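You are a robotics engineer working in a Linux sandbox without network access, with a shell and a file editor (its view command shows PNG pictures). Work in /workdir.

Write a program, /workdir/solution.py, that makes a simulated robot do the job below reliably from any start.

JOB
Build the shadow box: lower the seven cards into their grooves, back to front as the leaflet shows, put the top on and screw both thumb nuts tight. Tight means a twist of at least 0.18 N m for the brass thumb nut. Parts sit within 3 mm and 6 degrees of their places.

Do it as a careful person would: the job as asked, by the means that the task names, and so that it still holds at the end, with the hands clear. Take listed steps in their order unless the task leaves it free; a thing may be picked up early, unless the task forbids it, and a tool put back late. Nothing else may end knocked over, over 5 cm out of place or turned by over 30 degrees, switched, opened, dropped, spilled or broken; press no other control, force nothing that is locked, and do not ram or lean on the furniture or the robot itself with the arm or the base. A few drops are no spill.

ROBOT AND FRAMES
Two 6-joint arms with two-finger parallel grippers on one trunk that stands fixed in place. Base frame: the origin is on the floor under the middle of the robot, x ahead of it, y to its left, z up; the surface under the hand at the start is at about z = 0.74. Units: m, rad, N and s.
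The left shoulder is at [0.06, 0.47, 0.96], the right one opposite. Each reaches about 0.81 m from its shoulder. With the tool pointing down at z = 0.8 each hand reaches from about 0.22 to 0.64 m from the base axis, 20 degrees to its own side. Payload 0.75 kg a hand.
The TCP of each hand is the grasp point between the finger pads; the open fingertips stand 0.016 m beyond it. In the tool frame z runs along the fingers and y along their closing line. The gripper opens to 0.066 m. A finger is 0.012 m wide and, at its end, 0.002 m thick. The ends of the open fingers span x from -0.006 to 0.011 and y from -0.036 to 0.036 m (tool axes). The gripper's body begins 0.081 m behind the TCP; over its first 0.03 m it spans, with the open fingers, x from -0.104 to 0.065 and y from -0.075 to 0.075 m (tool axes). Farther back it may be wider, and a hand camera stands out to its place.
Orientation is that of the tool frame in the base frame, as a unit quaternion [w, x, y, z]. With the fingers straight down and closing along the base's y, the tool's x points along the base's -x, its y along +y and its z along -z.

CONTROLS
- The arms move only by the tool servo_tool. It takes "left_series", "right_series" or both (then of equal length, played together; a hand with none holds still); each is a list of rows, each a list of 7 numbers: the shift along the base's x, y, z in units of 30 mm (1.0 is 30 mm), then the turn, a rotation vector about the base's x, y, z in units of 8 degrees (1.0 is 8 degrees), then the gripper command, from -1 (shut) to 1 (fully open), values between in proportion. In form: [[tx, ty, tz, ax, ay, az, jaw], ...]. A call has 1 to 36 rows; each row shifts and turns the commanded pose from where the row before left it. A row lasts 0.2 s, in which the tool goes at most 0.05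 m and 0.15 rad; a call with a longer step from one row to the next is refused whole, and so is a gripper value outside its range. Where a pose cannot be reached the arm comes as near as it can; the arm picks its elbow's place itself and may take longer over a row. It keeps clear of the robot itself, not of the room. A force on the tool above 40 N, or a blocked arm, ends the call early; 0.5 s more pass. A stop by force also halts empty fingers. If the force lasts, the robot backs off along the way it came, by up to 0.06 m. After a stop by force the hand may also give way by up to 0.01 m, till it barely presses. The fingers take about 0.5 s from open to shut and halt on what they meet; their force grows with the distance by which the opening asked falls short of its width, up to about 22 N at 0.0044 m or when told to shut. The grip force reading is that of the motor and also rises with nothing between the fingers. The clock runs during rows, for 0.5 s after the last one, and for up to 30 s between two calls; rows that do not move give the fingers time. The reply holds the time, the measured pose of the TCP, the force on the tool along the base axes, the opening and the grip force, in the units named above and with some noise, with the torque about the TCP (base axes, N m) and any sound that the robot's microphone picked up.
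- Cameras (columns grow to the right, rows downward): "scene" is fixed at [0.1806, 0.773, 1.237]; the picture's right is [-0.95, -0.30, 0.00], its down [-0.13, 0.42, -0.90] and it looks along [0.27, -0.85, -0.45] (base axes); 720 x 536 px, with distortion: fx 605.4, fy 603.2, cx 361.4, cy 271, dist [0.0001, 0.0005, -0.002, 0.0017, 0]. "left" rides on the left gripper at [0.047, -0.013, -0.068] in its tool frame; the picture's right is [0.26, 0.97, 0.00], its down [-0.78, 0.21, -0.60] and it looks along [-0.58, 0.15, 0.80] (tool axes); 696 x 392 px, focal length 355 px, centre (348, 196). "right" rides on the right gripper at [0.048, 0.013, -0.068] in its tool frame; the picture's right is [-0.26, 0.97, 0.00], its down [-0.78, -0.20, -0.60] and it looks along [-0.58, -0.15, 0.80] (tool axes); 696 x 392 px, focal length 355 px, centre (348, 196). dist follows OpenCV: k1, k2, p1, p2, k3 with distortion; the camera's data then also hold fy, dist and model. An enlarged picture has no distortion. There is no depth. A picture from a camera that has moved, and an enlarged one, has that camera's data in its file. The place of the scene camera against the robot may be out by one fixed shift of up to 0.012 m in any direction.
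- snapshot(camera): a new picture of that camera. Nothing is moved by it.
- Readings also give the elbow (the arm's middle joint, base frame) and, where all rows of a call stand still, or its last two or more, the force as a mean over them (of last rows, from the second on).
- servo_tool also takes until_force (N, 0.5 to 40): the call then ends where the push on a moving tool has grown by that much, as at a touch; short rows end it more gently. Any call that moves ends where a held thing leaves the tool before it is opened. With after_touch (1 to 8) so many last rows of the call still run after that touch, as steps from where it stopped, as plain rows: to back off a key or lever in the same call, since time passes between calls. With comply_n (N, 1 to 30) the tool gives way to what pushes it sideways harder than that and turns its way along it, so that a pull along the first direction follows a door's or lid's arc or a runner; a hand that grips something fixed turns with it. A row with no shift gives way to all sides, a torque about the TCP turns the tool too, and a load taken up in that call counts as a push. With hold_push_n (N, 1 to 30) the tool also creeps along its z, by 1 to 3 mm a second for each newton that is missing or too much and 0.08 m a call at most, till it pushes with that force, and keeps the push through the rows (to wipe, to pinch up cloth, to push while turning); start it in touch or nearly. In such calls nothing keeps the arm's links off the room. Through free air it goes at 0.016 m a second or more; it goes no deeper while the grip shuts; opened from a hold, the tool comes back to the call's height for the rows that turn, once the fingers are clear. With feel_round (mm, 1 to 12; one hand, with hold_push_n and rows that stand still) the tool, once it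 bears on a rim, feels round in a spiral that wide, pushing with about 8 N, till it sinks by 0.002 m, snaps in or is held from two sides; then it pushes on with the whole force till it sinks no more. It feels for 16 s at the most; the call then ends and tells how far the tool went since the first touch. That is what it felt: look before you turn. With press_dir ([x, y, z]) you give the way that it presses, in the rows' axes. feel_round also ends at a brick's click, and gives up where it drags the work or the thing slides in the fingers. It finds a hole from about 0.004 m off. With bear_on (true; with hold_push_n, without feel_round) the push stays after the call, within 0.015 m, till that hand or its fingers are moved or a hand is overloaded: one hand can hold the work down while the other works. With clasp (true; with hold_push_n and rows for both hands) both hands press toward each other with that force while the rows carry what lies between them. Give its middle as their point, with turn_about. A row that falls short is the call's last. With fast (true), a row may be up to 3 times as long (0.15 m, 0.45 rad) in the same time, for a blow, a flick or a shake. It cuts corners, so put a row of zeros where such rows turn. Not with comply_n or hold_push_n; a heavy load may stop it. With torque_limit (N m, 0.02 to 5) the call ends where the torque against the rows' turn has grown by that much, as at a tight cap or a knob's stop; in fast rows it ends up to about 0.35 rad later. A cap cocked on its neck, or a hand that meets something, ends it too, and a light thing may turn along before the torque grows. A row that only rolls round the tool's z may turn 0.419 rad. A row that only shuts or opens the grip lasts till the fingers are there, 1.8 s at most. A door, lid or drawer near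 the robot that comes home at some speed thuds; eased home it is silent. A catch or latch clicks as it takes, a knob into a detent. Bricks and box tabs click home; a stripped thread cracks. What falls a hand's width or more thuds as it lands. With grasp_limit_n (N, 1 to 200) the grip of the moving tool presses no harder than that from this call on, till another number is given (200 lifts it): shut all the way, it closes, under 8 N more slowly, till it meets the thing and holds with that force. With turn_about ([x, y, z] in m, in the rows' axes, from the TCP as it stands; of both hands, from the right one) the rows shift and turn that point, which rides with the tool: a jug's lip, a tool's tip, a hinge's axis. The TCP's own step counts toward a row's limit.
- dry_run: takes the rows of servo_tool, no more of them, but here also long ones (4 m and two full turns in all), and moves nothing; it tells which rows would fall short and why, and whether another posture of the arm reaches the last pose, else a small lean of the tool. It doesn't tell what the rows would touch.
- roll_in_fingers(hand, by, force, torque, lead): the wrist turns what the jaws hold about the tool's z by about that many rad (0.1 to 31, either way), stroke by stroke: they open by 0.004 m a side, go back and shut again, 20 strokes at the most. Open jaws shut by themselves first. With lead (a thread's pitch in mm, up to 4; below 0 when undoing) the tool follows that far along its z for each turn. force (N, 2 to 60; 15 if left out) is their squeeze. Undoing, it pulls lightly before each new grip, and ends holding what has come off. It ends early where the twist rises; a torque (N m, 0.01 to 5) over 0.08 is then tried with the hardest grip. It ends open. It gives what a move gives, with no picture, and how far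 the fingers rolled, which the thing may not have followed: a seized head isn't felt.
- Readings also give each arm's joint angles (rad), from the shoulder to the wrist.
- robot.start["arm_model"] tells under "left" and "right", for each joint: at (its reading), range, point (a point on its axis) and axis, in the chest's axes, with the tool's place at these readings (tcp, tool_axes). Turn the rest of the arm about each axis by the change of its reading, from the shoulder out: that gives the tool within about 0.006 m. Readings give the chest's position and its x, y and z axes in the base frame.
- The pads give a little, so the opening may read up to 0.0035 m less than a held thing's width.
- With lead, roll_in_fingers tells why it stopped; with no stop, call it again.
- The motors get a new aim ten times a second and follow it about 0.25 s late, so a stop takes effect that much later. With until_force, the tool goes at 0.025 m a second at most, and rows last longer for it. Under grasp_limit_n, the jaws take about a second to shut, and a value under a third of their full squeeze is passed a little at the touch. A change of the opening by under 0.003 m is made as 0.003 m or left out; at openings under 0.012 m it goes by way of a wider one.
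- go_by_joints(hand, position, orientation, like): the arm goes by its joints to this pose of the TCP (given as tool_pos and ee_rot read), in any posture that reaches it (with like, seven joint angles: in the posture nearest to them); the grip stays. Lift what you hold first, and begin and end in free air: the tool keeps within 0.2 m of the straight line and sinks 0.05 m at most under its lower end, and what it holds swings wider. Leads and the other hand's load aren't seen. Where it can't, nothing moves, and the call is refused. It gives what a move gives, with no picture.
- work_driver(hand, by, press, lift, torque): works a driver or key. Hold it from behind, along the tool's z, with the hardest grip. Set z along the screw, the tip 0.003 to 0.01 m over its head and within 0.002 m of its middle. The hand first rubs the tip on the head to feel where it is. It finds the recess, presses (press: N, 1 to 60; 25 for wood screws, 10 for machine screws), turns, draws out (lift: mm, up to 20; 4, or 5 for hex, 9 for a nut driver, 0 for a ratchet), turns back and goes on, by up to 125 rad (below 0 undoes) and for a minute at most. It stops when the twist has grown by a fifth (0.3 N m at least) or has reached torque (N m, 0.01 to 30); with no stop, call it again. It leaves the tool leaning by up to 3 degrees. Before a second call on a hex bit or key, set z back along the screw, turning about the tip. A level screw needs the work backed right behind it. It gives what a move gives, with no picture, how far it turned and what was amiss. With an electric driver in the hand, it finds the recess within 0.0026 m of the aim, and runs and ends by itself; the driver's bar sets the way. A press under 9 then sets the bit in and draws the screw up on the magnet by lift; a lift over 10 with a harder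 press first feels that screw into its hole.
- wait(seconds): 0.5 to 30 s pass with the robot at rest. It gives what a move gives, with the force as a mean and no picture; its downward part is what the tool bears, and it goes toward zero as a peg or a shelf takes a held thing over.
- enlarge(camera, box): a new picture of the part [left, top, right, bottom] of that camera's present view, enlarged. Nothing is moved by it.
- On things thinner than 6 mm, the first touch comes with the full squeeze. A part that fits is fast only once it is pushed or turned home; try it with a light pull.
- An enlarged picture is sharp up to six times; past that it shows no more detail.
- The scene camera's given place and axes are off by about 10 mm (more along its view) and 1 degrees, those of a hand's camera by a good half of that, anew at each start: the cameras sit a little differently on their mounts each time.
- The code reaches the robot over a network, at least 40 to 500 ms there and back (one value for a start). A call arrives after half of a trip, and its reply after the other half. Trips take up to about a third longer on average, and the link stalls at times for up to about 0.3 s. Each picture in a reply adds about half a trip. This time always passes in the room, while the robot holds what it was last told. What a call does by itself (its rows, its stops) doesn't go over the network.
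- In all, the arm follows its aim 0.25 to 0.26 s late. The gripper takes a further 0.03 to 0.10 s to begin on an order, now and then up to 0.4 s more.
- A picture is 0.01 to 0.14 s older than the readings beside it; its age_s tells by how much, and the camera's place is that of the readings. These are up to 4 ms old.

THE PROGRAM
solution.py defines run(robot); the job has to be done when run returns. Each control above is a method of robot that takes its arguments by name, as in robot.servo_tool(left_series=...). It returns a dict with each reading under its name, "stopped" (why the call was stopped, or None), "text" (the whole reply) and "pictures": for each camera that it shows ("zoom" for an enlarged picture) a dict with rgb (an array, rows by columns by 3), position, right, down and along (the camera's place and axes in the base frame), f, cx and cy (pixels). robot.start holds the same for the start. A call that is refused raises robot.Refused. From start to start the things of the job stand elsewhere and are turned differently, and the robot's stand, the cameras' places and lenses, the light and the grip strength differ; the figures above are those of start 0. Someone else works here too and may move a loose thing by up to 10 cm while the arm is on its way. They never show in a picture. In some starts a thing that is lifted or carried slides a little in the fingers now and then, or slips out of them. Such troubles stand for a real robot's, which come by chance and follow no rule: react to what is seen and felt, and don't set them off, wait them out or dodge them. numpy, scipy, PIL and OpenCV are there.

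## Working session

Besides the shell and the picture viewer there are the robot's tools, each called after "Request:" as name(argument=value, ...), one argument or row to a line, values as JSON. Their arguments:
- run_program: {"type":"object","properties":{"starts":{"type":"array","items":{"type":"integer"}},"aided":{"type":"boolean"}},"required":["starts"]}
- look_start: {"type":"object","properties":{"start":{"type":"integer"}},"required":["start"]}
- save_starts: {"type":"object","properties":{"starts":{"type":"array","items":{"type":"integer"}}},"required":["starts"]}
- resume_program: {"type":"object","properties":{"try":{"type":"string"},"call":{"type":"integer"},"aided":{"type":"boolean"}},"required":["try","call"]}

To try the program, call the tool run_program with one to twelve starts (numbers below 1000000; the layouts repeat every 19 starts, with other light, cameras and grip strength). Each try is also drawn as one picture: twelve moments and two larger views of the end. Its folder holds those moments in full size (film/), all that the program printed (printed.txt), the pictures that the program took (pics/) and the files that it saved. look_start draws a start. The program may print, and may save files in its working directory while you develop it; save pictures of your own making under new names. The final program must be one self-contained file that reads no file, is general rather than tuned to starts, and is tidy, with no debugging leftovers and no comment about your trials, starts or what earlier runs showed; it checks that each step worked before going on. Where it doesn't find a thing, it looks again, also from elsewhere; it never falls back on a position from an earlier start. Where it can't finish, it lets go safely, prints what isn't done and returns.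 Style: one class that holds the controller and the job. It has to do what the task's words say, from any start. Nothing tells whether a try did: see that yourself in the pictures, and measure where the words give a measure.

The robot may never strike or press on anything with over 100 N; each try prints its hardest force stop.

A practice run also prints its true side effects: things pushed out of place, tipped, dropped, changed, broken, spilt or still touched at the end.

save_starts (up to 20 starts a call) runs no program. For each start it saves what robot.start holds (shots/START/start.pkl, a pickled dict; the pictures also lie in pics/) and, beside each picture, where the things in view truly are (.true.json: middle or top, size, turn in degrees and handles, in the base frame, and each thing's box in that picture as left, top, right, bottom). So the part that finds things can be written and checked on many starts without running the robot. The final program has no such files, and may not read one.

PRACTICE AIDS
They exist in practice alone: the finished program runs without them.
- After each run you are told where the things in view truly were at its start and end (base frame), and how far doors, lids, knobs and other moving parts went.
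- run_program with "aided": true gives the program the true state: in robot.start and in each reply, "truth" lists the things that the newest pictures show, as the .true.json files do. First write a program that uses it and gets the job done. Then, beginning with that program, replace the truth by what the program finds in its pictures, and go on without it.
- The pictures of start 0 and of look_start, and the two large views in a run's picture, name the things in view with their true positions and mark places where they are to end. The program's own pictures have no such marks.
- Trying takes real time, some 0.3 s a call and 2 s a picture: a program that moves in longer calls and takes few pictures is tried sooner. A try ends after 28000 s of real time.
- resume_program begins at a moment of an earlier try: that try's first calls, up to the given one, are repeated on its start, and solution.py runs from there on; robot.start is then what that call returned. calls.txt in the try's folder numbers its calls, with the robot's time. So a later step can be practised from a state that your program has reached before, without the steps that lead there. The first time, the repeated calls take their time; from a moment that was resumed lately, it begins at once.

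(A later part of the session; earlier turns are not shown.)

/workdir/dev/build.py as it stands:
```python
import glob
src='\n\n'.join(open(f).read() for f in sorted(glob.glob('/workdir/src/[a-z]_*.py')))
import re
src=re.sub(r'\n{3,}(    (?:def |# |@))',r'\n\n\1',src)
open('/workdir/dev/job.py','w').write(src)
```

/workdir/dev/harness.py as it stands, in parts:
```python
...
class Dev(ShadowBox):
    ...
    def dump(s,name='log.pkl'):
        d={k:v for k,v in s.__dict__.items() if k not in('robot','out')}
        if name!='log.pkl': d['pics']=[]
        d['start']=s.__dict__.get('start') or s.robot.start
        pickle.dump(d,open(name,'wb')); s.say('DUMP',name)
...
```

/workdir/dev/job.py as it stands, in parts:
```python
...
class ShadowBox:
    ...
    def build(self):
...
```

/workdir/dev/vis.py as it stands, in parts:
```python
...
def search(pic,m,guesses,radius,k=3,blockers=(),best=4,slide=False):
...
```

```bash
cd /workdir; python3 dev/rep.py 035 2>&1 | cut -c1-200 | head -230
```

```text
== 035_start100 279 439.8 DO
  0 finding the parts            n= 22 Fz   4 [2.34 0.21 0.25 0.4  0.13 0.26] [494.83  18.71 743.87] 1.23
 22 drawing the frame near       n= 18 Fz  -0 0.804 [ 2.29  1.85 -4.3   0.41 -0.2  -0.1 ]
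 40 the yellow card in           n= 17 Fz   2 q 0.61 0.92 0.94 fr 0.80 seat [1.   1.   0.11 0.  ] mv 4 2
 57 the pink card in             n= 21 Fz   3 q 0.57 0.89 0.93 fr 0.80 seat [0.99 1.   0.   0.  ] mv 1 2
 78 the purple card in           n= 20 Fz   2 q 0.83 0.95 0.93 fr 0.71 seat [1.   1.   0.02 0.  ] mv 2 2
 98 the blue card in             n= 25 Fz   3 q 0.63 0.91 0.84 fr 0.78 seat [1.   1.   0.05 0.  ] mv 2 1
123 the teal card in             n= 25 Fz   3 q 0.83 0.94 0.82 fr 0.71 seat [1.   1.   0.22 0.01] mv 2 3
148 the green card in            n= 23 Fz   2 q 0.66 0.91 0.78 fr 0.76 seat [1.   1.   0.14 0.  ] mv 1 1
171 the black card in            n= 24 Fz   3 q 0.62 0.82 0.72 fr 0.71 seat [0.98 0.82 0.42 0.22] mv 4 2
195 the top on                   n= 28 Fz   1 q 0.85 0.88 0.92 0.85 0.85 [-0.82  0.4  95.85 -1.11  0.4  96.19] mv 2 1 1 1
223 the left nut on              n= 30 Fz   4 find 0.87 q 0.83 tries 2 [  0.19  -1.07 106.11]
253 the right nut on             n= 24 Fz   1 find 0.73 0.86 q 0.85 tries 1 [  0.92  -0.96 105.69]
277 tightening the right nut     n=  0 Fz   0 q - box - strokes 0 h  twist  G 
277 tightening the left nut      n=  0 Fz   0 q - box - strokes 0 h  twist  G 
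277 the box back                 n=  2 Fz   0 
== 035_start101 241 400.7 DO
  0 finding the parts            n= 20 Fz   3 [0.21 0.33 0.23 0.26 0.33 0.23] [396.07  13.31 744.98] 0.342
 20 drawing the frame near       n=  0 Fz   0 
 20 the yellow card in           n= 20 Fz   2 q 0.72 0.92 0.92 fr 0.82 seat [1.   1.   0.08 0.  ] mv 1 1
 40 the pink card in             n= 24 Fz   3 q 0.75 0.92 0.89 fr 0.82 seat [1. 1. 0. 0.] mv 2 1
 64 the purple card in           n= 21 Fz   2 q 0.64 0.93 0.94 fr 0.75 seat [1.   1.   0.03 0.  ] mv 2 1
 85 the blue card in             n= 22 Fz   3 q 0.73 0.95 0.83 fr 0.79 seat [1.   1.   0.01 0.  ] mv 2 0
107 the teal card in             n= 22 Fz   2 q 0.71 0.95 0.90 fr 0.73 seat [1.   1.   0.04 0.  ] mv 1 2
129 the green card in            n= 23 Fz   1 q 0.66 0.91 0.94 fr 0.76 seat [1.   1.   0.03 0.  ] mv 1 1
152 the black card in            n= 19 Fz   0 q 0.24 0.89 0.86 fr 0.76 seat [1.   0.88 0.29 0.12] mv 2 1
171 the top on                   n= 21 Fz  -0 q 0.78 0.87 0.88 0.87 0.88 [-0.7  -0.04 95.88 -0.87 -0.04 95.98] mv 2 1 0 1
192 the left nut on              n= 22 Fz   3 find 0.90 q 0.78 tries 1 [  0.83  -0.69 105.82]
214 the right nut on             n= 25 Fz   6 find 0.72 0.90 q 0.78 tries 1 [  1.68  -0.11 106.71]
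239 tightening the right nut     n=  0 Fz   0 q - box - strokes 0 h  twist  G 
239 tightening the left nut      n=  0 Fz   0 q - box - strokes 0 h  twist  G 
239 the box back                 n=  2 Fz  -1 
== 035_start102 276 424.7 DO
  0 finding the parts            n= 20 Fz   4 [0.28 0.17 0.2  0.11 0.18 0.26] [452.67  10.39 744.15] 0.247
 20 drawing the frame near       n= 17 Fz   0 0.765 [ 0.67  0.51 -3.58  0.35  0.11  0.12]
 37 the yellow card in           n= 21 Fz   3 q 0.80 0.92 0.96 fr 0.77 seat [1.   1.   0.12 0.  ] mv 1 2
 58 the pink card in             n= 19 Fz   0 q 0.75 0.95 0.96 fr 0.76 seat [0.97 1.   0.   0.  ] mv 3 3
 77 the purple card in           n= 23 Fz   1 q 0.70 0.89 0.85 fr 0.77 seat [1.   1.   0.01 0.  ] mv 2 1
100 the blue card in             n= 20 Fz   3 q 0.78 0.96 0.83 fr 0.76 seat [1.   1.   0.05 0.  ] mv 1 0
120 the teal card in             n= 20 Fz   2 q 0.69 0.90 0.92 fr 0.76 seat [1.   1.   0.08 0.  ] mv 5 2
140 the green card in            n= 20 Fz   1 q 0.85 0.90 0.87 fr 0.76 seat [1.   1.   0.08 0.  ] mv 4 1
160 the black card in            n= 20 Fz   3 q 0.65 0.97 0.83 fr 0.76 seat [1.   0.99 0.48 0.1 ] mv 1 1
180 the top on                   n= 30 Fz   2 q 0.83 0.84 0.82 0.65 0.68 0.84 0.74 0.78 [-0.8  -0.91 95.47 -1.02 -0.91 95.59] mv 2 1 8 4 6 1 1
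210 the left nut on              n= 36 Fz   8 find 0.80 q 0.82 tries 4 [  1.01  -1.25 105.57]
246 the right nut on             n= 28 Fz   7 find 0.76 0.82 q 0.81 tries 2 [  1.22  -0.4  105.92]
274 tightening the right nut     n=  0 Fz   0 q - box - strokes 0 h  twist  G 
274 tightening the left nut      n=  0 Fz   0 q - box - strokes 0 h  twist  G 
274 the box back                 n=  2 Fz   2 
== 035_start103 260 503.2 DO
  0 finding the parts            n= 20 Fz   4 [0.51 0.1  0.53 0.18 0.17 0.2 ] [499.72   2.3  744.11] -0.896
 20 drawing the frame near       n= 16 Fz   1 0.812 [ 1.56 -1.91 -0.57 -0.19  0.04  0.04]
 36 the yellow card in           n= 21 Fz   3 q 0.73 0.94 0.96 fr 0.81 seat [1.   1.   0.01 0.  ] mv 3 2
 57 the pink card in             n= 17 Fz   0 q 0.61 0.84 0.92 fr 0.81 seat [1. 1. 0. 0.] mv 1 1
 74 the purple card in           n= 21 Fz   0 q 0.77 0.93 0.88 fr 0.68 seat [1.   1.   0.08 0.  ] mv 1 2
 95 the blue card in             n= 21 Fz   1 q 0.82 0.95 0.92 fr 0.79 seat [1.   1.   0.02 0.  ] mv 1 2
116 the teal card in             n= 22 Fz   3 q 0.73 0.92 0.78 fr 0.66 seat [1.   1.   0.06 0.  ] mv 1 3
138 the green card in            n= 22 Fz   2 q 0.81 0.90 0.90 fr 0.78 seat [1.   1.   0.03 0.  ] mv 1 1
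160 the black card in            n= 20 Fz   1 q 0.54 0.72 0.72 fr 0.67 seat [0.98 0.99 0.48 0.09] mv 3 1
180 the top on                   n= 25 Fz   2 q 0.75 0.92 0.89 0.77 0.84 [-0.36 -0.2  96.17 -0.41 -0.2  96.25] mv 3 1 1 1
205 the left nut on              n= 32 Fz   3 find 0.91 q 0.80 tries 3 [ -1.09  -1.02 106.07]
237 the right nut on             n= 21 Fz   1 find 0.88 0.88 q 0.81 tries 1 [  0.42  -0.39 106.83]
258 tightening the right nut     n=  0 Fz   0 q - box - strokes 0 h  twist  G 
258 tightening the left nut      n=  0 Fz   0 q - box - strokes 0 h  twist  G 
258 the box back                 n=  2 Fz  -1 
== 035_start104 271 471.5 DO
  0 finding the parts            n= 20 Fz   3 [0.22 0.34 0.19 0.38 0.29 0.37] [508.81  12.75 743.81] 0.33
 20 drawing the frame near       n= 18 Fz   1 0.781 [ 1.46  1.44 -5.77  0.5   0.21  0.13]
 38 the yellow card in           n= 24 Fz   3 q 0.66 0.96 0.98 fr 0.78 seat [1.   1.   0.08 0.  ] mv 2 2
 62 the pink card in             n= 22 Fz   1 q 0.73 0.92 0.85 fr 0.78 seat [0.99 1.   0.   0.  ] mv 6 1
 84 the purple card in           n= 22 Fz   1 q 0.72 0.89 0.92 fr 0.77 seat [1.   1.   0.02 0.  ] mv 2 1
106 the blue card in             n= 23 Fz   3 q 0.75 0.90 0.75 fr 0.76 seat [1.   1.   0.03 0.  ] mv 2 5
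129 the teal card in             n= 23 Fz   2 q 0.85 0.90 0.88 fr 0.77 seat [1.   1.   0.07 0.  ] mv 2 2
152 the green card in            n= 20 Fz   2 q 0.79 0.89 0.82 fr 0.74 seat [1.   1.   0.32 0.03] mv 3 1
172 the black card in            n= 22 Fz   2 q 0.26 0.96 0.86 fr 0.77 seat [1.   0.98 0.27 0.05] mv 4 3
194 the top on                   n= 23 Fz   1 q 0.81 0.84 0.85 0.80 0.82 [-0.06 -0.6  96.39  0.55 -0.6  96.26] mv 3 1 1 0
217 the left nut on              n= 20 Fz   3 find 0.80 q 0.81 tries 1 [ -0.47  -0.29 105.5 ]
237 the right nut on             n= 32 Fz  10 find 0.77 0.84 q 0.85 tries 2 [ -0.63  -0.56 105.55]
269 tightening the right nut     n=  0 Fz   0 q - box - strokes 0 h  twist  G 
269 tightening the left nut      n=  0 Fz   0 q - box - strokes 0 h  twist  G 
269 the box back                 n=  2 Fz   1 
== 035_start105 315 501.7 DO
  0 finding the parts            n= 20 Fz   2 [0.12 0.25 0.1  0.3  0.21 0.37] [543.48  10.21 743.43] -0.145
 20 drawing the frame near       n= 16 Fz   2 0.73 [-1.93  0.83 -4.25  0.03  0.47  0.08]
 36 the yellow card in           n= 20 Fz   4 q 0.78 0.91 0.94 fr 0.73 seat [1.   1.   0.18 0.  ] mv 5 4
 56 the pink card in             n= 25 Fz   4 q 0.72 0.87 0.93 fr 0.73 seat [1.   1.   0.01 0.  ] mv 2 3
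 81 the purple card in           n= 26 Fz   4 q 0.77 0.89 0.89 fr 0.73 seat [1.   1.   0.01 0.  ] mv 2 1
107 the blue card in             n= 26 Fz   3 q 0.72 0.93 0.83 fr 0.73 seat [1.   1.   0.06 0.  ] mv 1 2
133 the teal card in             n= 29 Fz   3 q 0.85 0.93 0.88 fr 0.73 seat [1.   1.   0.11 0.  ] mv 2 3
162 the green card in            n= 20 Fz   0 q 0.62 0.87 0.83 fr 0.71 seat [1.   1.   0.13 0.  ] mv 1 1
182 the black card in            n= 23 Fz   2 q 0.52 0.87 0.77 fr 0.72 seat [0.99 0.83 0.46 0.22] mv 1 3
205 the top on                   n= 21 Fz   2 q 0.89 0.78 0.85 0.87 0.81 [-0.76  0.27 95.26 -0.8   0.27 96.11] mv 1 1 0 1
226 the left nut on              n= 28 Fz   7 find 0.66 q 0.75 tries 2 [ -0.8   -0.06 106.72]
254 the right nut on             n= 35 Fz   8 find 0.71 0.71 q 0.37 tries 0 [ -0.42   0.48 121.19]
      !! 276 441.5 TROUBLE putting the right nut on the nut is not at the fingers
289 the right nut on             n= 24 Fz   2 find 0.65 q 0.81 tries 1 [  0.96   1.03 105.91]
313 tightening the right nut     n=  0 Fz   0 q - box - strokes 0 h  twist  G 
313 tightening the left nut      n=  0 Fz   0 q - box - strokes 0 h  twist  G 
313 the box back                 n=  2 Fz  -1 
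== 035_start106 228 310.1 DO
  0 finding the parts            n= 20 Fz   4 [0.88 0.45 1.2  0.84 0.39 0.49] [454.   -91.64 746.63] -1.29
 20 drawing the frame near       n= 16 Fz   0 0.773 [ 1.51 -1.7   0.07 -0.05 -0.01 -0.15]
 36 the yellow card in           n= 51 Fz   6 q 0.73 0.94 0.94 0.91 0.92 0.93 0.87 0.95 0.98 fr 0.78 seat [1.   1.   0.01 0.  ] mv 4 19 4 30 3 12 4 4
 87 the pink card in             n= 43 Fz   6 q 0.62 0.92 0.96 0.95 0.91 0.95 0.95 fr 0.76 seat [0.   0.   0.28 0.61] mv 7 1 4 7 3 2
      !! 121 171.6    servo_tool STOP stopped in row 7 (left hand): the held thing left the tool; the commanded pose is now the measured one ['stopped in row 7 (left hand): the held thing left the too
      !! 124 174.2 TROUBLE putting the pink card in it has not gone down its groove
130 the pink card in             n= 32 Fz   2 q  fr - seat  mv 
      !! 156 218.1 TROUBLE putting the pink card in it is nowhere to be seen
162 the pink card in             n= 32 Fz   3 q  fr - seat  mv 
      !! 188 258.4 TROUBLE putting the pink card in it is nowhere to be seen
194 the pink card in             n= 34 Fz   3 q  fr - seat  mv 
      !! 220 298.8 TROUBLE putting the pink card in it is nowhere to be seen
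== 035_start107 288 471.4 DO
  0 finding the parts            n= 20 Fz   3 [0.32 0.14 0.21 0.27 0.21 0.17] [501.74   9.84 744.34] -0.318
 20 drawing the frame near       n= 14 Fz   1 0.77 [ 0.31 -0.24 -0.94  0.27  0.11 -0.15]
 34 the yellow card in           n= 22 Fz   2 q 0.73 0.95 0.92 fr 0.77 seat [1.   1.   0.12 0.  ] mv 2 2
 56 the pink card in             n= 24 Fz   4 q 0.67 0.9 0.89 fr 0.77 seat [1. 1. 0. 0.] mv 2 1
 80 the purple card in           n= 21 Fz   3 q 0.72 0.92 0.91 fr 0.72 seat [1.   1.   0.03 0.  ] mv 6 2
101 the blue card in             n= 20 Fz   3 q 0.83 0.93 0.84 fr 0.75 seat [1.   1.   0.04 0.  ] mv 3 1
121 the teal card in             n= 22 Fz   4 q 0.70 0.89 0.84 fr 0.73 seat [1.   1.   0.06 0.  ] mv 3 2
143 the green card in            n= 26 Fz   1 q 0.85 0.91 0.92 fr 0.72 seat [1.   1.   0.18 0.01] mv 3 2
169 the black card in            n= 19 Fz   2 q 0.21 0.74 0.84 fr 0.72 seat [0.98 0.98 0.32 0.06] mv 1 2
188 the top on                   n= 26 Fz   2 q 0.80 0.89 0.90 0.86 0.83 [-0.89  0.13 96.14 -1.11  0.13 96.18] mv 1 0 0 1
214 the left nut on              n= 21 Fz   1 find 0.82 q 0.80 tries 1 [  0.59  -1.42 106.22]
235 the right nut on             n= 31 Fz   3 find 0.68 0.81 q 0.54 tries 0 [  0.44   0.27 122.68]
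      !! 253 415.8 TROUBLE putting the right nut on the nut is not at the fingers
266 the right nut on             n= 20 Fz   3 find 0.82 q 0.77 tries 1 [  0.98  -0.73 105.8 ]
286 tightening the right nut     n=  0 Fz   0 q - box - strokes 0 h  twist  G 
286 tightening the left nut      n=  0 Fz   0 q - box - strokes 0 h  twist  G 
286 the box back                 n=  2 Fz   3 
== 035_start108 306 465.5 DO
  0 finding the parts            n= 20 Fz   4 [0.17 0.17 0.22 0.16 0.25 0.23] [447.51   9.9  743.57] 0.019
 20 drawing the frame near       n= 15 Fz   2 0.755 [-0.69  0.92 -1.4   0.43  0.25 -0.11]
 35 the yellow card in           n= 20 Fz   3 q 0.77 0.91 0.87 fr 0.75 seat [1.   1.   0.13 0.  ] mv 5 3
 55 the pink card in             n= 21 Fz   3 q 0.55 0.90 0.80 fr 0.74 seat [0.99 1.   0.   0.  ] mv 2 1
 76 the purple card in           n= 24 Fz   3 q 0.76 0.94 0.91 fr 0.76 seat [1.   1.   0.02 0.  ] mv 1 1
100 the blue card in             n= 25 Fz   1 q 0.86 0.90 0.83 fr 0.75 seat [1.   1.   0.03 0.  ] mv 1 4
125 the teal card in             n= 21 Fz   1 q 0.76 0.94 0.89 fr 0.76 seat [1.   1.   0.05 0.  ] mv 3 1
146 the green card in            n= 20 Fz   2 q 0.90 0.92 0.86 fr 0.73 seat [1.   1.   0.04 0.  ] mv 1 1
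166 the black card in            n= 23 Fz   3 q 0.21 0.95 0.90 fr 0.77 seat [1.   0.98 0.39 0.08] mv 2 0
189 the top on                   n= 25 Fz   1 q 0.80 0.87 0.88 0.86 0.83 [-0.79  0.1  95.89 -0.78  0.1  95.73] mv 2 1 0 1
214 the left nut on              n= 45 Fz   6 find 0.78 q 0.52 tries 2 [ -0.13  -1.12 119.35]
      !! 247 378.3 TROUBLE putting the left nut on the nut is not at the fingers
259 the left nut on              n= 21 Fz   3 find 0.74 q 0.81 tries 1 [  1.12  -0.36 105.33]
280 the right nut on             n= 24 Fz   5 find 0.70 0.74 q 0.82 tries 1 [  0.92  -0.56 105.88]
304 tightening the right nut     n=  0 Fz   0 q - box - strokes 0 h  twist  G 
304 tightening the left nut      n=  0 Fz   0 q - box - strokes 0 h  twist  G 
304 the box back                 n=  2 Fz  -2 
== 035_start109 287 450.1 DO
  0 finding the parts            n= 20 Fz   4 [0.11 0.19 0.09 0.08 0.09 0.2 ] [549.9  -37.72 743.94] 0.13
 20 drawing the frame near       n= 15 Fz  -0 0.731 [ 1.58 -0.53 -0.06 -0.05 -0.01 -0.19]
 35 the yellow card in           n= 24 Fz   3 q 0.80 0.94 0.90 fr 0.79 seat [1.   1.   0.02 0.  ] mv 4 2
 59 the pink card in             n= 18 Fz   3 q 0.77 0.90 0.91 fr 0.78 seat [1. 1. 0. 0.] mv 3 2
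 77 the purple card in           n= 23 Fz   4 q 0.86 0.94 0.81 fr 0.71 seat [1.   1.   0.07 0.  ] mv 2 3
100 the blue card in             n= 27 Fz   3 q 0.86 0.94 0.82 fr 0.78 seat [1.   1.   0.02 0.  ] mv 3 3
127 the teal card in             n= 24 Fz   4 q 0.87 0.94 0.78 fr 0.70 seat [1.   1.   0.08 0.  ] mv 1 2
151 the green card in            n= 31 Fz   3 q 0.85 0.90 0.93 fr 0.78 seat [1.   1.   0.02 0.  ] mv 2 1
182 the black card in            n= 23 Fz   3 q 0.33 0.77 0.83 fr 0.71 seat [0.93 0.94 0.14 0.02] mv 1 1
205 the top on                   n= 24 Fz   3 q 0.78 0.90 0.91 0.88 0.86 [-0.98  0.63 95.33 -1.11  0.64 96.1 ] mv 1 0 1 1
229 the left nut on              n= 32 Fz   7 find 0.84 q 0.78 tries 2 [  1.18   0.42 105.71]
261 the right nut on             n= 24 Fz   8 find 0.84 0.87 q 0.78 tries 1 [  1.36  -0.75 105.99]
285 tightening the right nut     n=  0 Fz   0 q - box - strokes 0 h  twist  G 
285 tightening the left nut      n=  0 Fz   0 q - box - strokes 0 h  twist  G 
285 the box back                 n=  2 Fz   2 
== 035_start110 267 466.5 DO
  0 finding the parts            n= 20 Fz   3 [0.14 0.25 0.18 0.18 0.14 0.21] [552.25 -42.53 744.24] -0.143
 20 drawing the frame near       n= 15 Fz  -0 0.785 [-0.53  0.48 -1.1  -0.19  0.3  -0.04]
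 35 the yellow card in           n= 20 Fz   2 q 0.94 0.96 0.92 fr 0.79 seat [1.  1.  0.1 0. ] mv 2 1
 55 the pink card in             n= 20 Fz   4 q 0.86 0.96 0.89 fr 0.81 seat [1. 1. 0. 0.] mv 2 1
 75 the purple card in           n= 20 Fz   3 q 0.83 0.94 0.88 fr 0.75 seat [1.   1.   0.04 0.  ] mv 2 3
 95 the blue card in             n= 25 Fz   3 q 0.83 0.82 0.83 fr 0.78 seat [1.   1.   0.03 0.  ] mv 2 1
120 the teal card in             n= 27 Fz   4 q 0.84 0.93 0.92 fr 0.75 seat [1.  1.  0.1 0. ] mv 2 3
147 the green card in            n= 21 Fz   2 q 0.83 0.89 0.88 fr 0.77 seat [1.   1.   0.06 0.  ] mv 2 1
168 the black card in            n= 18 Fz   1 q 0.47 0.92 0.81 fr 0.76 seat [0.98 0.91 0.17 0.04] mv 1 2
186 the top on                   n= 22 Fz   3 q 0.86 0.90 0.93 0.76 0.83 [-0.73 -0.5  95.66 -0.92 -0.49 96.07] mv 1 0 0 1
208 the left nut on              n= 22 Fz   1 find 0.84 q 0.83 tries 1 [  0.87  -0.   106.04]
230 the right nut on             n= 35 Fz   5 find 0.73 0.78 q 0.79 tries 3 [  1.19   0.38 106.18]
265 tightening the right nut     n=  0 Fz   0 q - box - strokes 0 h  twist  G 
265 tightening the left nut      n=  0 Fz   0 q - box - strokes 0 h  twist  G 
265 the box back                 n=  2 Fz   1 
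== 035_start111 261 500.1 DO
  0 finding the parts            n= 20 Fz   2 [0.41 0.29 0.24 0.1  0.31 0.34] [547.15  10.25 743.89] -0.036
 20 drawing the frame near       n= 16 Fz   2 0.807 [ 0.37  0.88 -3.19  0.48  0.27 -0.23]
 36 the yellow card in           n= 22 Fz   3 q 0.82 0.94 0.91 fr 0.80 seat [1.   1.   0.08 0.  ] mv 3 2
 58 the pink card in             n= 18 Fz   0 q 0.73 0.93 0.88 fr 0.79 seat [1. 1. 0. 0.] mv 1 1
 76 the purple card in           n= 20 Fz   0 q 0.79 0.81 0.73 fr 0.68 seat [1.   1.   0.07 0.  ] mv 1 1
 96 the blue card in             n= 23 Fz   3 q 0.80 0.86 0.85 fr 0.77 seat [1.   1.   0.07 0.  ] mv 2 2
119 the teal card in             n= 26 Fz   3 q 0.88 0.93 0.83 fr 0.67 seat [1.   1.   0.15 0.  ] mv 2 1
145 the green card in            n= 20 Fz   3 q 0.77 0.92 0.92 fr 0.76 seat [1.   1.   0.09 0.  ] mv 1 0
165 the black card in            n= 23 Fz   2 q 0.46 0.72 0.75 fr 0.68 seat [0.95 0.98 0.39 0.04] mv 3 1
188 the top on                   n= 22 Fz   2 q 0.72 0.78 0.88 0.85 0.84 [-0.73  0.4  95.61 -0.83  0.4  95.78] mv 2 3 0 2
210 the left nut on              n= 27 Fz   5 find 0.83 q 0.83 tries 2 [ -0.78  -0.59 105.48]
237 the right nut on             n= 22 Fz   2 find 0.67 0.82 q 0.81 tries 1 [  0.77  -0.44 105.8 ]
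259 tightening the right nut     n=  0 Fz   0 q - box - strokes 0 h  twist  G 
259 tightening the left nut      n=  0 Fz   0 q - box - strokes 0 h  twist  G 
259 the box back                 n=  2 Fz   2 
```

```bash
cd /workdir; sed -n 1,175p runs/035_start106/log.txt | cut -c1-190
```

```text
  0   0.0 STEP finding the parts
  1   3.0   mv left [ 301.  241. 1012.] [-5. -7.  1.] err [ 0.3 -0.8  8.8] 0.7deg st 0.405 F [3.2, -3.1, 3.5] op 0.0659
  2   3.0 eye left 0.973
  3   5.2   mv right [ 296. -280. 1018.] [5. 7. 1.] err [ 0.6 -0.3  1.6] 0.4deg st 0.388 F [2.4, 2.5, 3.7] op 0.0659
  4   5.2 eye right 0.968
  5   7.7   mv left [306.  76. 997.] [-35.  -8.   0.] err [-2.5  2.3 -8.1] 1.1deg st 0.499 F [-2.3, 1.7, -2.5] op 0.0659
  7   9.9   mv right [ 301. -117. 1002.] [35.  8.  0.] err [-0.1 -2.  -9.2] 1.5deg st 0.470 F [-1.7, -3.3, -3.5] op 0.0659
  8   9.9 frame [np.float64(0.8), np.float64(0.81)]
  9  13.1   mv left [303. -63. 925.] [-16. -10. -12.] err [ 9.2 34.5 12. ] 4.1deg st 0.561 F [-11.4, 27.5, 2.7] op 0.0659
 10  13.1 frame 0.795
 11  16.7   mv left [380.  64. 897.] [-72. -25.  -3.] err [-8.6 -9.6 -3. ] 1.1deg st 0.461 F [-1.6, 2.1, 2.5] op 0.0659
 12  16.7 frame 0.766
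 13  19.1   mv right [ 297. -117.  930.] [ 16.   9. -12.] err [-1.   2.5  5.5] 1.2deg st 0.409 F [0.6, 0.6, 0.9] op 0.0659
 14  19.1 frame 0.733
 15  22.7   mv right [ 376. -249.  901.] [72. 25. -3.] err [-1.4 -1.5 -2.1] 1.6deg st 0.355 F [-1.5, -0.5, -2.4] op 0.0659
 16  22.7 frame 0.778
 16  22.7 calibrated [0.88 0.45 1.2  0.84 0.39 0.49] [454.   -91.64 746.63] -1.29
 17  27.1   mv left [319. 120. 990.] [-13.  -7.  -1.] err [ 0.4 -1.1 -3.7] 1.1deg st 0.472 F [-1.3, 1.6, -1.5] op 0.0659
 19  30.6   mv right [ 305. -303.  996.] [13.  7. -1.] err [0.7 0.7 2.3] 1.3deg st 0.365 F [-0.4, 0.8, 0.2] op 0.0659
 20  30.6 yellow 0.594 [532.19  94.55 746.49] [-0.32 -0.14 -1.38]
 20  30.6 pink 0.691 [355.19  97.67 747.57] [ 0.05 -1.96 -0.74]
 20  30.6 purple 0.722 [ 473.68 -282.52  746.64] [-0.01 -0.14 -1.  ]
 20  30.6 blue 0.691 [472.68  95.51 747.68] [ 0.02  0.32 -1.09]
 20  30.6 teal 0.587 [ 533.54 -283.38  746.18] [ 0.32 -0.22 -0.79]
 20  30.6 green 0.741 [412.18  96.3  748.08] [ 0.02 -0.03 -0.77]
 20  30.6 black 0.748 [ 413.87 -281.38  745.96] [-0.03 -0.35 -1.09]
 20  30.6 top 0.654 [421.92 275.79 758.58] [ 2.04 -0.14  9.  ]
 20  30.6 nut 0.776 [ 506.   -403.92  746.55] [-0.  0. -0.]
 20  30.6 STEP drawing the frame near
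 21  35.9   mv left [363.  55. 957.] [-65. -26.  -7.] err [-0.4  0.4 -6.2] 1.8deg st 0.464 F [0.4, -0.5, -1.4] op 0.0659
 22  38.9   mv right [ 448. -156.  907.] [ -1.  -1. -28.] err [ -2.8  -2.2 -10.7] 1.3deg st 0.449 F [-3.8, -4.3, -2.4] op 0.0659
 23  38.9 frame 0.787 [ 0.4   1.84  0.97  0.19 -0.08 -0.03]
 24  40.5   mv right [ 449. -154.  862.] [ -1.  -0. -28.] err [ 1.6 -0.   3.3] 0.4deg st 0.440 F [0.3, 1.0, -0.5] op 0.0401
 25  41.8   mv right [ 449. -154.  862.] [ -1.  -0. -28.] err [-1.4 -0.1 -1.4] 0.3deg st 0.440 F [-1.7, 0.2, -0.8] op 0.0401
 26  43.2   mv right [ 449. -154.  842.] [ -1.  -0. -28.] err [ 1.8 -0.6  1.2] 0.4deg st 0.437 F [-0.9, -1.2, -1.3] op 0.0401
 27  44.4   mv right [ 449. -154.  842.] [ -1.  -0. -28.] err [-0.6 -0.2 -0.6] 0.2deg st 0.437 F [1.1, 0.2, 0.0] op 0.0401
 28  45.4 grip 0.019 25.1
 29  46.7   mv right [ 448. -155.  851.] [ -1.  -1. -28.] err [-2.  -1.5 -5.4] 0.7deg st 0.438 F [-1.0, -1.1, -4.5] op 0.0192
 30  48.9   mv right [ 364. -130.  852.] [  0.   0. -28.] err [2.9 2.1 3.8] 0.6deg st 0.406 F [4.1, 7.8, -3.7] op 0.0192
 31  50.1   mv right [ 364. -130.  848.] [  0.   0. -28.] err [-0.6 -0.8  1.6] 0.3deg st 0.405 F [1.2, 2.1, -3.2] op 0.0192
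 32  51.5   mv right [ 364. -130.  840.] [  0.   0. -28.] err [0.4 0.6 2.3] 0.4deg st 0.404 F [-2.1, -4.3, -2.0] op 0.0192
 34  54.0   mv right [ 364. -129.  892.] [ -0.   0. -28.] err [0.5 0.5 1.7] 0.6deg st 0.414 F [-2.5, -4.7, -1.8] op 0.0403
 35  55.6   mv left [278.  82. 957.] [-65. -26.  -7.] err [ 1.3 -0.6  4.4] 0.3deg st 0.398 F [2.7, -3.8, 0.0] op 0.0659
 36  55.6 frame 0.773 [ 1.51 -1.7   0.07 -0.05 -0.01 -0.15]
 36  55.6 STEP putting the yellow card in
 37  60.0   mv right [ 275. -218.  960.] [65. 26. -7.] err [1.6 2.2 7.4] 1.4deg st 0.308 F [-0.5, -1.1, -0.5] op 0.0659
 38  66.2   mv left [532. 105. 904.] [ 89. -24.   1.] err [-2.7  1.3 -9.5] 3.6deg st 0.567 F [2.5, -2.2, 0.8] op 0.0659
 39  67.3   mv left [532. 105. 884.] [ 89. -24.   1.] err [ 1.5  0.2 -0.3] 0.4deg st 0.562 F [0.1, 0.8, -1.7] op 0.0659
 40  67.3 yellow 0.73 (array([0.42, 8.62, 0.42]), array([-0.48, -0.07, -0.86]))
 41  68.7   mv left [533. 105. 856.] [ 89. -24.   0.] err [-2.3  0.9 -0. ] 0.4deg st 0.558 F [-5.7, 4.1, -1.8] op 0.0238
 42  69.9   mv left [533. 105. 856.] [ 89. -24.   0.] err [-1.   0.1 -0.1] 0.4deg st 0.558 F [-4.8, 3.6, -1.7] op 0.0238
 43  71.3   mv left [533. 105. 836.] [ 89. -24.   0.] err [ 1.1  0.6 -0.1] 0.5deg st 0.555 F [-8.9, 5.6, -1.8] op 0.0238
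 44  72.3 grip 0.001 24.9
 45  73.8   mv left [533. 104. 861.] [ 89. -24.   0.] err [ 1.8 -1.  -1.2] 0.3deg st 0.559 F [7.0, -4.2, -0.7] op 0.0013
 46  75.6   mv left [535. 103. 968.] [ 89. -24.  -0.] err [ 1.9 -1.3  7.1] 0.5deg st 0.585 F [-14.7, 10.3, -5.4] op 0.0013
 47  78.2   mv left [397. -58. 968.] [ 90. -24.  -0.] err [ 1.5  1.7 -6.8] 1.1deg st 0.591 F [-3.5, 5.3, -2.8] op 0.0013
 48  78.2 frame 0.825 [-0.84  1.84 -1.13 -0.02  0.22  0.15]
 48  78.2 yellow 0.948 [ -1.63   0.48 123.17   0.71  -0.02   0.1 ] moved [-3.61 -0.95 -2.03 -0.37  0.29  0.3 ]
 49  79.9   mv left [398. -58. 939.] [ 90. -23.  -0.] err [-0.5 -0.1 -1.4] 0.4deg st 0.584 F [9.5, -12.7, 3.3] op 0.0013
 50  81.4   mv left [398. -58. 918.] [ 90. -23.  -0.] err [2.5 1.8 7. ] 0.5deg st 0.579 F [6.1, -3.8, 5.5] op 0.0013
 51  81.4 frame 0.789 [ 0.77 -9.04  0.75  0.48 -0.03  0.16]
 51  81.4 yellow 0.948 [ -3.62  -8.65  84.27 -12.51   1.48  -0.9 ] moved [ -5.56 -19.46  -1.21 -11.58   1.56  -0.74]
 52  83.5   mv left [401. -56. 960.] [ 90. -24.  -0.] err [-0.5 -1.1  3.1] 0.2deg st 0.589 F [6.9, -10.3, 3.8] op 0.0013
 53  83.5 frame 0.829 [ 0.34 -0.46 -0.74 -0.48  0.03 -0.22]
 53  83.5 yellow 0.915 [ -2.15 -10.69 123.74 -12.62   0.3   -0.45] moved [-0.22 -4.31  1.3  -0.39 -1.05  0.16]
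 54  85.7   mv left [400. -70. 967.] [ 90. -11.  -1.] err [-16.7  28.7  -7.5] 0.6deg st 0.637 F [-1.0, 2.3, -0.8] op 0.0013
 55  87.3   mv left [400. -70. 967.] [ 90. -11.  -1.] err [-18.5  27.8 -12.8] 0.4deg st 0.637 F [-9.4, 15.9, -5.5] op 0.0013
 56  88.9   mv left [400. -70. 967.] [ 90. -11.  -1.] err [-17.7  28.2 -19.2] 0.6deg st 0.637 F [9.2, -15.6, 3.7] op 0.0013
 57  90.7   mv left [400. -70. 967.] [ 90. -11.  -1.] err [-17.4  28.2  -9.4] 0.7deg st 0.637 F [9.0, -15.3, 3.7] op 0.0013
 58  92.5   mv left [400. -70. 943.] [ 90. -11.  -1.] err [-13.8  23.1  -5.3] 0.5deg st 0.629 F [-6.3, 10.7, -3.5] op 0.0013
 59  94.2   mv left [400. -70. 943.] [ 90. -11.  -1.] err [-15.1  21.2  -6.5] 0.4deg st 0.629 F [7.8, -10.6, 2.9] op 0.0013
 60  95.8   mv left [400. -70. 943.] [ 90. -11.  -1.] err [-15.7  24.3  -6.8] 0.6deg st 0.629 F [-9.3, 14.5, -4.6] op 0.0013
 61  97.4   mv left [400. -70. 943.] [ 90. -11.  -1.] err [-13.6  21.3  -9.8] 0.4deg st 0.629 F [-7.7, 11.6, -4.9] op 0.0013
 62  99.0   mv left [400. -70. 943.] [ 90. -11.  -1.] err [-14.8  22.9 -11.4] 0.6deg st 0.629 F [9.2, -15.1, 2.5] op 0.0013
 63 100.7   mv left [400. -70. 943.] [ 90. -11.  -1.] err [-10.4  19.7   5.6] 1.2deg st 0.629 F [-3.0, 4.5, -0.4] op 0.0013
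 64 102.7   mv left [400. -70. 922.] [ 90. -11.  -1.] err [-12.   15.2  -7.6] 0.4deg st 0.624 F [-9.1, 15.5, -1.4] op 0.0013
 65 102.7 frame 0.818 [ 2.48 14.07  0.18 -0.01 -0.01  5.03]
 65 102.7 yellow 0.925 [-12.82  30.12  84.9   25.02  -1.82  -5.17] moved [-0.93 30.05 13.74 24.9  -0.79 -0.58]
 66 105.2   mv left [375. -35. 950.] [ 90. -11.  -1.] err [  0.2  -0.9 -14. ] 1.1deg st 0.590 F [0.7, -0.5, -1.8] op 0.0013
 67 105.2 frame 0.82 [-0.75  1.85  0.08  0.01 -0.02  1.02]
 67 105.2 yellow 0.93 [-22.66  51.57 107.31  27.23  -1.57  -5.6 ] moved [-2.14 -0.27  3.28  1.35  0.05  0.53]
 68 108.1   mv left [400. -46. 959.] [ 96. -37.  -4.] err [-1.3 -1.1  5.1] 0.3deg st 0.536 F [5.9, -7.8, 2.1] op 0.0013
 69 109.3   mv left [400. -46. 959.] [ 96. -37.  -4.] err [ 0.1  0.8 -0.6] 0.2deg st 0.536 F [4.4, -6.8, 1.9] op 0.0013
 70 110.6   mv left [400. -46. 935.] [ 96. -37.  -4.] err [-1.   1.3 -0.5] 0.3deg st 0.529 F [-1.6, 0.6, -1.2] op 0.0013
 71 112.3   mv left [400. -46. 914.] [ 96. -37.  -4.] err [ 0.2 -3.3 12.2] 1.7deg st 0.524 F [4.8, -8.2, 4.9] op 0.0013
 72 112.3 frame 0.822 [-0.15  0.16 -0.14 -0.    0.05 -0.08]
 72 112.3 yellow 0.873 [-1.08  6.38 89.32  4.24  0.06  1.35] moved [-1.58 12.4  -2.03  5.92  0.44  1.01]
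 73 114.2   mv left [400. -49. 961.] [ 97. -39.  -5.] err [ 0.9 -1.4  0.5] 0.5deg st 0.533 F [3.5, -5.6, 1.7] op 0.0013
 74 114.2 frame 0.827 [-0.06  0.01  0.06  0.03  0.   -0.01]
 74 114.2 yellow 0.951 [ -0.99   2.08 125.67   4.18   0.03   1.42] moved [-2.45 -3.75  1.92  0.4   0.15  0.11]
 75 116.0   mv left [400. -48. 961.] [ 95. -44.  -4.] err [ 0.3 -0.5 -0.5] 0.2deg st 0.521 F [5.5, -7.5, 0.3] op 0.0013
 76 117.3   mv left [400. -48. 937.] [ 95. -44.  -4.] err [-0.2  2.4 -0.8] 0.4deg st 0.515 F [0.8, 0.6, -1.2] op 0.0013
 77 118.5   mv left [400. -48. 937.] [ 95. -44.  -4.] err [-1.6 -0.2  0. ] 0.3deg st 0.515 F [-1.6, 1.6, -1.8] op 0.0013
 78 119.7   mv left [400. -48. 937.] [ 95. -44.  -4.] err [ 1.9  1.  -0.8] 0.3deg st 0.515 F [-2.9, 3.8, -2.2] op 0.0013
 79 120.8   mv left [400. -48. 937.] [ 95. -44.  -4.] err [-2.4 -0.4 -0.5] 0.6deg st 0.515 F [-3.8, 4.8, -2.0] op 0.0013
 80 122.0   mv left [400. -48. 937.] [ 95. -44.  -4.] err [ 2.1 -1.2  1.9] 0.6deg st 0.515 F [-0.9, 1.5, -1.3] op 0.0013
 81 123.2   mv left [400. -48. 937.] [ 95. -44.  -4.] err [ 0.3 -0.7  1.2] 0.4deg st 0.515 F [0.8, -1.3, -0.9] op 0.0013
 82 124.8   mv left [400. -48. 916.] [ 95. -44.  -4.] err [-0.1  0.5  2.1] 0.3deg st 0.510 F [3.7, -4.0, 1.4] op 0.0013
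 83 124.8 frame 0.821 [-0.51  0.25 -0.02  0.   -0.02 -0.07]
 83 124.8 yellow 0.989 [ 1.99  3.57 79.39 -0.13 -0.75 -0.18] moved [ 1.08  3.54 -1.77  0.05 -0.5  -0.24]
 84 127.1   mv left [399. -52. 861.] [ 95. -44.  -4.] err [-0.2  3.2  0.1] 0.3deg st 0.505 F [-1.5, 2.5, -1.5] op 0.0013
 84 127.1 down [ 0.15  3.26 22.13  0.59  3.26 22.02]
 86 129.6   mv left [398. -49. 911.] [ 96. -44.  -5.] err [-0.5  1.4  0.1] 0.2deg st 0.508 F [-0.4, 1.0, -1.3] op 0.0143
 87 129.6 frame 0.837 [-2.52  0.54  0.02 -0.02 -0.01  0.43]
 87 129.6 seat yellow [1.   1.   0.01 0.  ]
 87 129.6 STEP putting the pink card in
 88 132.4   mv left [352. 108. 905.] [ 89. -24.   0.] err [-0.4 -0.   9.6] 1.0deg st 0.426 F [-0.7, 0.6, 0.2] op 0.0659
 89 133.7   mv left [352. 108. 885.] [ 89. -24.   0.] err [ 0.7  1.  -2.1] 0.5deg st 0.420 F [2.8, -1.9, -0.7] op 0.0659
 90 133.7 pink 0.623 (array([ 0.75, -1.26, -0.05]), array([ 0.57, -0.64, -1.16]))
 91 135.1   mv left [356. 108. 857.] [ 89. -24.   0.] err [-1.8 -0.5  0.4] 0.2deg st 0.417 F [-0.9, -0.2, -2.0] op 0.0241
 92 136.5   mv left [356. 108. 837.] [ 89. -24.   0.] err [-0.3  0.7 -0.7] 0.2deg st 0.414 F [2.7, -2.1, -0.2] op 0.0241
 93 137.7 grip 0.002 24.8
 94 139.3   mv left [355. 108. 861.] [ 89. -24.   1.] err [ 1.5 -1.  -0.2] 0.3deg st 0.417 F [3.8, -3.2, -0.1] op 0.0013
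 95 141.1   mv left [357. 107. 966.] [ 89. -24.   1.] err [ 1.6  0.3 -0.3] 0.4deg st 0.452 F [-0.4, -1.4, -0.6] op 0.0013
 96 143.3   mv left [385. -46. 966.] [ 96. -24.  -2.] err [-0.8 -1.4 -4.4] 0.4deg st 0.571 F [-8.2, 11.6, -4.2] op 0.0013
 97 143.3 frame 0.826 [ 0.    0.   -0.09 -0.    0.    0.  ]
 97 143.3 pink 0.929 [ -7.66  -7.64 124.52  -0.1    1.37  -0.96] moved [-6.99 -6.93 -2.04 -0.46  1.57 -0.83]
 98 144.8   mv left [387. -42. 962.] [ 97. -23.  -4.] err [ 1.4 -0.1 -4.1] 0.6deg st 0.566 F [3.9, -6.0, 0.9] op 0.0013
 99 146.0   mv left [387. -42. 962.] [ 97. -23.  -4.] err [-0.8 -0.4  1.5] 0.6deg st 0.566 F [-1.8, 1.5, -1.2] op 0.0013
100 147.5   mv left [387. -42. 938.] [ 97. -23.  -4.] err [-0.2  2.  -1.5] 0.3deg st 0.558 F [0.0, -0.3, -0.5] op 0.0013
101 148.7   mv left [387. -42. 938.] [ 97. -23.  -4.] err [-0.8  0.7  0.3] 0.2deg st 0.558 F [-6.3, 8.6, -4.6] op 0.0013
102 150.3   mv left [387. -42. 917.] [ 97. -23.  -4.] err [2.2 0.7 0. ] 0.1deg st 0.553 F [4.0, -3.2, 0.7] op 0.0013
103 150.3 frame 0.826 [-0.44 -2.57  0.01  0.    0.01  0.21]
103 150.3 pink 0.969 [ 1.9   2.77 78.53  0.21 -0.49  0.01] moved [-0.97 -0.19 -0.49  0.2  -0.4   0.15]
104 152.2   mv left [389. -41. 952.] [ 97. -23.  -4.] err [ 0.4 -1.2  1. ] 0.3deg st 0.563 F [-0.8, 1.6, -1.4] op 0.0013
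105 152.2 frame 0.835 [-0.11  0.02  0.03  0.   -0.    0.08]
105 152.2 pink 0.954 [  1.86  -0.27 115.45  -0.26  -0.14  -0.29] moved [-2.11 -3.81  2.03 -0.31  0.38  0.03]
106 153.7   mv left [386. -45. 963.] [ 97. -23.  -4.] err [ 0.7  0.6 -0.4] 0.2deg st 0.568 F [1.4, -1.2, 0.1] op 0.0013
107 155.0   mv left [386. -45. 939.] [ 97. -23.  -4.] err [-0.5  0.8 -2.1] 0.2deg st 0.561 F [-4.0, 6.0, -4.0] op 0.0013
108 156.6   mv left [386. -45. 918.] [ 97. -23.  -4.] err [ 1.7 -0.9  9.3] 1.1deg st 0.555 F [5.7, -6.9, 5.8] op 0.0013
109 156.6 frame 0.817 [ 0.05 -0.12 -0.13  0.02  0.   -0.03]
109 156.6 pink 0.912 [-1.15 -9.69 90.48 -3.58 -0.47  0.17] moved [-3.45 -7.22  1.73 -2.55  0.03  0.22]
110 158.5   mv left [388. -46. 962.] [ 97. -24.  -5.] err [ 0.5 -2.   2.4] 0.4deg st 0.566 F [5.0, -6.0, 2.0] op 0.0013
111 158.5 frame 0.834 [ 0.    0.    0.02 -0.03  0.01 -0.01]
111 158.5 pink 0.953 [ -0.1  -11.86 128.    -4.66  -0.59  -0.68] moved [-1.96 -2.84  1.29 -0.79  0.09 -0.62]
112 160.3   mv left [387. -46. 962.] [ 97. -20.  -4.] err [-0.2  0.1 -1. ] 0.1deg st 0.579 F [-6.1, 8.4, -4.4] op 0.0013
113 161.6   mv left [387. -46. 938.] [ 97. -20.  -4.] err [-0.6  0.   0.6] 0.4deg st 0.572 F [-3.2, 5.5, -2.8] op 0.0013
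114 162.8   mv left [387. -46. 938.] [ 97. -20.  -4.] err [ 1.   0.7 -0.3] 0.3deg st 0.572 F [2.1, -3.5, 0.1] op 0.0013
115 164.0   mv left [387. -46. 938.] [ 97. -20.  -4.] err [-1.  -0.3 -0.1] 0.3deg st 0.572 F [3.7, -5.7, 1.0] op 0.0013
116 165.2   mv left [387. -46. 938.] [ 97. -20.  -4.] err [1.  0.5 0.7] 0.3deg st 0.572 F [-7.8, 12.0, -4.5] op 0.0013
117 166.4   mv left [387. -46. 938.] [ 97. -20.  -4.] err [-0.8  0.2  1. ] 0.3deg st 0.572 F [-3.1, 5.4, -1.4] op 0.0013
118 167.6   mv left [387. -46. 938.] [ 97. -20.  -4.] err [ 0.4 -1.2 -0. ] 0.4deg st 0.572 F [-4.4, 6.6, -2.9] op 0.0013
119 169.2   mv left [387. -46. 917.] [ 97. -20.  -4.] err [1.3 0.6 9. ] 0.9deg st 0.566 F [2.4, -3.1, 4.5] op 0.0013
120 169.2 frame 0.821 [ 0.13 -0.4   0.05  0.02 -0.02 -0.19]
120 169.2 pink 0.954 [-0.02 -0.46 88.    0.19 -0.13  1.02] moved [-1.68 -0.07 -0.16  1.05  0.06  0.52]
121 171.6    servo_tool STOP stopped in row 7 (left hand): the held thing left the tool; the commanded pose is now the measured one ['stopped in row 7 (left hand): the held thing left the to
121 171.6   mv left [387. -46. 861.] [ 97. -21.  -4.] err [ 3.9 -1.6 26.3] 2.8deg st 0.552 F [-2.1, 4.9, 2.5] op 0.0
121 171.6 down [ 4.91 -5.92 46.38  6.46 -5.8  51.54]
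123 174.2   mv left [391. -48. 938.] [ 97. -23.  -6.] err [-0.6 -0.5 -5. ] 0.6deg st 0.563 F [-5.7, 8.2, -3.9] op 0.0141
124 174.2 frame 0.765 [ 0.54 -0.37  0.04  0.01  0.   -0.38]
124 174.2 seat pink [0.   0.   0.28 0.61]
124 174.2 TROUBLE putting the pink card in it has not gone down its groove
127 177.9   mv left [391. -48. 984.] [ 97. -23.  -5.] err [ 0.8 -1.1  3. ] 0.3deg st 0.579 F [-8.2, 12.7, -4.7] op 0.034
130 181.0   mv right [ 276. -216. 1017.] [65. 26. -6.] err [-0.8 -1.2 -1.9] 0.3deg st 0.347 F [-1.6, -1.5, -2.8] op 0.0659
130 181.0 STEP putting the pink card in
131 185.6   mv left [243.  99. 973.] [-5. -7.  6.] err [-0.3  0.4  7.2] 2.1deg st 0.453 F [0.0, -0.8, -0.3] op 0.0659
132 185.6 find pink 0 None
133 187.9   mv left [341. 229. 972.] [-5. -7.  6.] err [-0.6 -0.7  1.5] 0.5deg st 0.426 F [-0.4, 1.2, -1.4] op 0.0659
134 187.9 find pink 0 None
135 191.6   mv right [ 337. -412.  978.] [5. 7. 6.] err [ 0.1  1.7 -2. ] 0.8deg st 0.369 F [1.8, 0.1, -2.0] op 0.0659
136 191.6 find pink 0 None
137 193.9   mv left [341.  69. 972.] [-5. -7.  6.] err [ 1.   1.4 -6.3] 1.2deg st 0.526 F [-5.8, 8.6, -4.4] op 0.0659
138 193.9 find pink 0 None
139 196.2   mv right [ 337. -252.  978.] [5. 7. 6.] err [-0.4 -1.4 -2.4] 0.8deg st 0.415 F [-3.3, -1.5, -2.6] op 0.0659
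140 196.2 find pink 0 None
141 198.7   mv left [191. 209. 972.] [-5. -7.  6.] err [ 0.2 -1.2  7.5] 0.8deg st 0.350 F [2.9, -4.1, 2.4] op 0.0659
142 198.7 find pink 0 None
143 201.1   mv right [ 187. -392.  978.] [5. 7. 6.] err [1.6 1.9 7.8] 1.8deg st 0.267 F [0.9, 1.9, 1.4] op 0.0659
144 201.1 find pink 0 None
145 203.6   mv left [191.   9. 972.] [-5. -7.  6.] err [-0.3  1.3 -9.3] 0.6deg st 0.507 F [-1.2, 5.5, -2.6] op 0.0659
146 203.6 find pink 0 None
147 206.1   mv right [ 187. -192.  978.] [5. 7. 6.] err [-1.5 -2.5 -5.9] 1.1deg st 0.364 F [-0.6, 0.2, -1.7] op 0.0659
148 206.1 find pink 0 None
149 209.6   mv left [461. 209. 972.] [-5. -7.  6.] err [-1.4 -0.4 -2. ] 1.3deg st 0.527 F [-6.5, 3.6, -5.1] op 0.0659
150 209.6 find pink 0 None
```

```bash
cd /workdir; python3 dev/build.py; cat > solution.py <<'E'
import sys; sys.path.insert(0,'/workdir/dev')
from harness import *
class Stop(Exception): pass
class D(Dev):
    def insert_card(s,colour):
        if colour=='purple': raise Stop()
        return super().insert_card(colour)
    def find(s,part): raise Stop()
def run(robot):
    s=D(robot)
    try:
        s.build()
    except Stop: pass
    finally: s.dump()
E
grep -h "err \[" runs/03[345]_start*/log.txt | awk '{print}' | python3 -c "
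import sys,re
for l in sys.stdin:
    m=re.search(r' F \[(.*?)\]',l)
    if m and max(abs(float(v)) for v in m.group(1).split(','))>19: print(l.rstrip()[:170])
"
```

```text
  9  14.9   mv left [302. -62. 925.] [-16.  -9. -12.] err [ 2.3 34.9 13.1] 4.5deg st 0.560 F [-6.0, 25.5, 3.2] op 0.0659
151 285.7   mv right [ 609. -249.  963.] [-90.  28.   0.] err [ 2.3 -0.4  5.7] 0.5deg st 0.591 F [-19.2, -5.2, -4.9] op 0.0013
 43  71.6   mv left [619. 206. 855.] [ 90. -26.  -0.] err [ 0.8  0.1 -4.6] 0.5deg st 0.591 F [20.0, -6.4, -0.2] op 0.0013
 44  73.4   mv left [597. 217. 962.] [ 90. -26.   0.] err [ 4.9 -1.5 -0.1] 0.3deg st 0.592 F [19.9, -7.2, 3.7] op 0.0013
139 226.3   mv right [ 624. -193.  849.] [-90.  34.  -0.] err [3.1 0.4 8.8] 0.9deg st 0.590 F [-19.6, -6.0, -1.2] op 0.024
149 239.5   mv right [ 621. -194.  846.] [-91.  34.   0.] err [ 0.8  0.3 -3.2] 0.5deg st 0.588 F [23.4, 6.7, -2.0] op 0.001
  9  13.1   mv left [303. -63. 925.] [-16. -10. -12.] err [ 9.2 34.5 12. ] 4.1deg st 0.561 F [-11.4, 27.5, 2.7] op 0.0659
140 225.7   mv right [ 629. -239.  851.] [-90.  28.   0.] err [1.4 0.5 0.4] 0.3deg st 0.590 F [19.4, 4.6, -1.0] op 0.0012
141 227.6   mv right [ 610. -247.  957.] [-90.  28.   0.] err [ 5.8  1.5 -3.5] 0.3deg st 0.591 F [19.7, 5.1, 3.9] op 0.0012
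130 234.1   mv right [ 632. -243.  832.] [-90.  28.  -0.] err [-0.2  0.6  3.4] 0.1deg st 0.589 F [-19.2, -2.9, -1.3] op 0.0244
133 238.4   mv right [ 632. -244.  854.] [-90.  28.   0.] err [ 0.3  0.4 -4. ] 0.2deg st 0.592 F [19.9, 4.8, 0.6] op 0.0014
134 240.5   mv right [ 610. -252.  961.] [-90.  28.   0.] err [ 4.4  0.5 -2.5] 0.5deg st 0.591 F [23.4, 3.8, 4.0] op 0.0014
 46  89.8   mv left [622. 206. 857.] [ 90. -28.  -0.] err [ 1.1  0.2 -6.9] 0.4deg st 0.592 F [19.1, -6.0, -0.5] op 0.0013
126 246.2   mv right [ 628. -193.  849.] [-90.  38.   0.] err [-0.6 -0.4 -2.6] 0.3deg st 0.590 F [19.6, 4.1, -1.7] op 0.024
129 250.9   mv right [ 628. -193.  829.] [-90.  38.   0.] err [ 0.2 -0.2  2. ] 0.1deg st 0.589 F [-19.9, -5.0, 0.2] op 0.024
132 255.3   mv right [ 628. -193.  829.] [-90.  38.   0.] err [-1.7 -0.9 -5.3] 0.5deg st 0.589 F [21.3, 5.1, -2.3] op 0.024
135 260.8   mv right [ 611. -201.  956.] [-90.  38.   0.] err [ 3.9  2.4 -0.8] 0.5deg st 0.592 F [24.3, 6.7, 3.2] op 0.001
```

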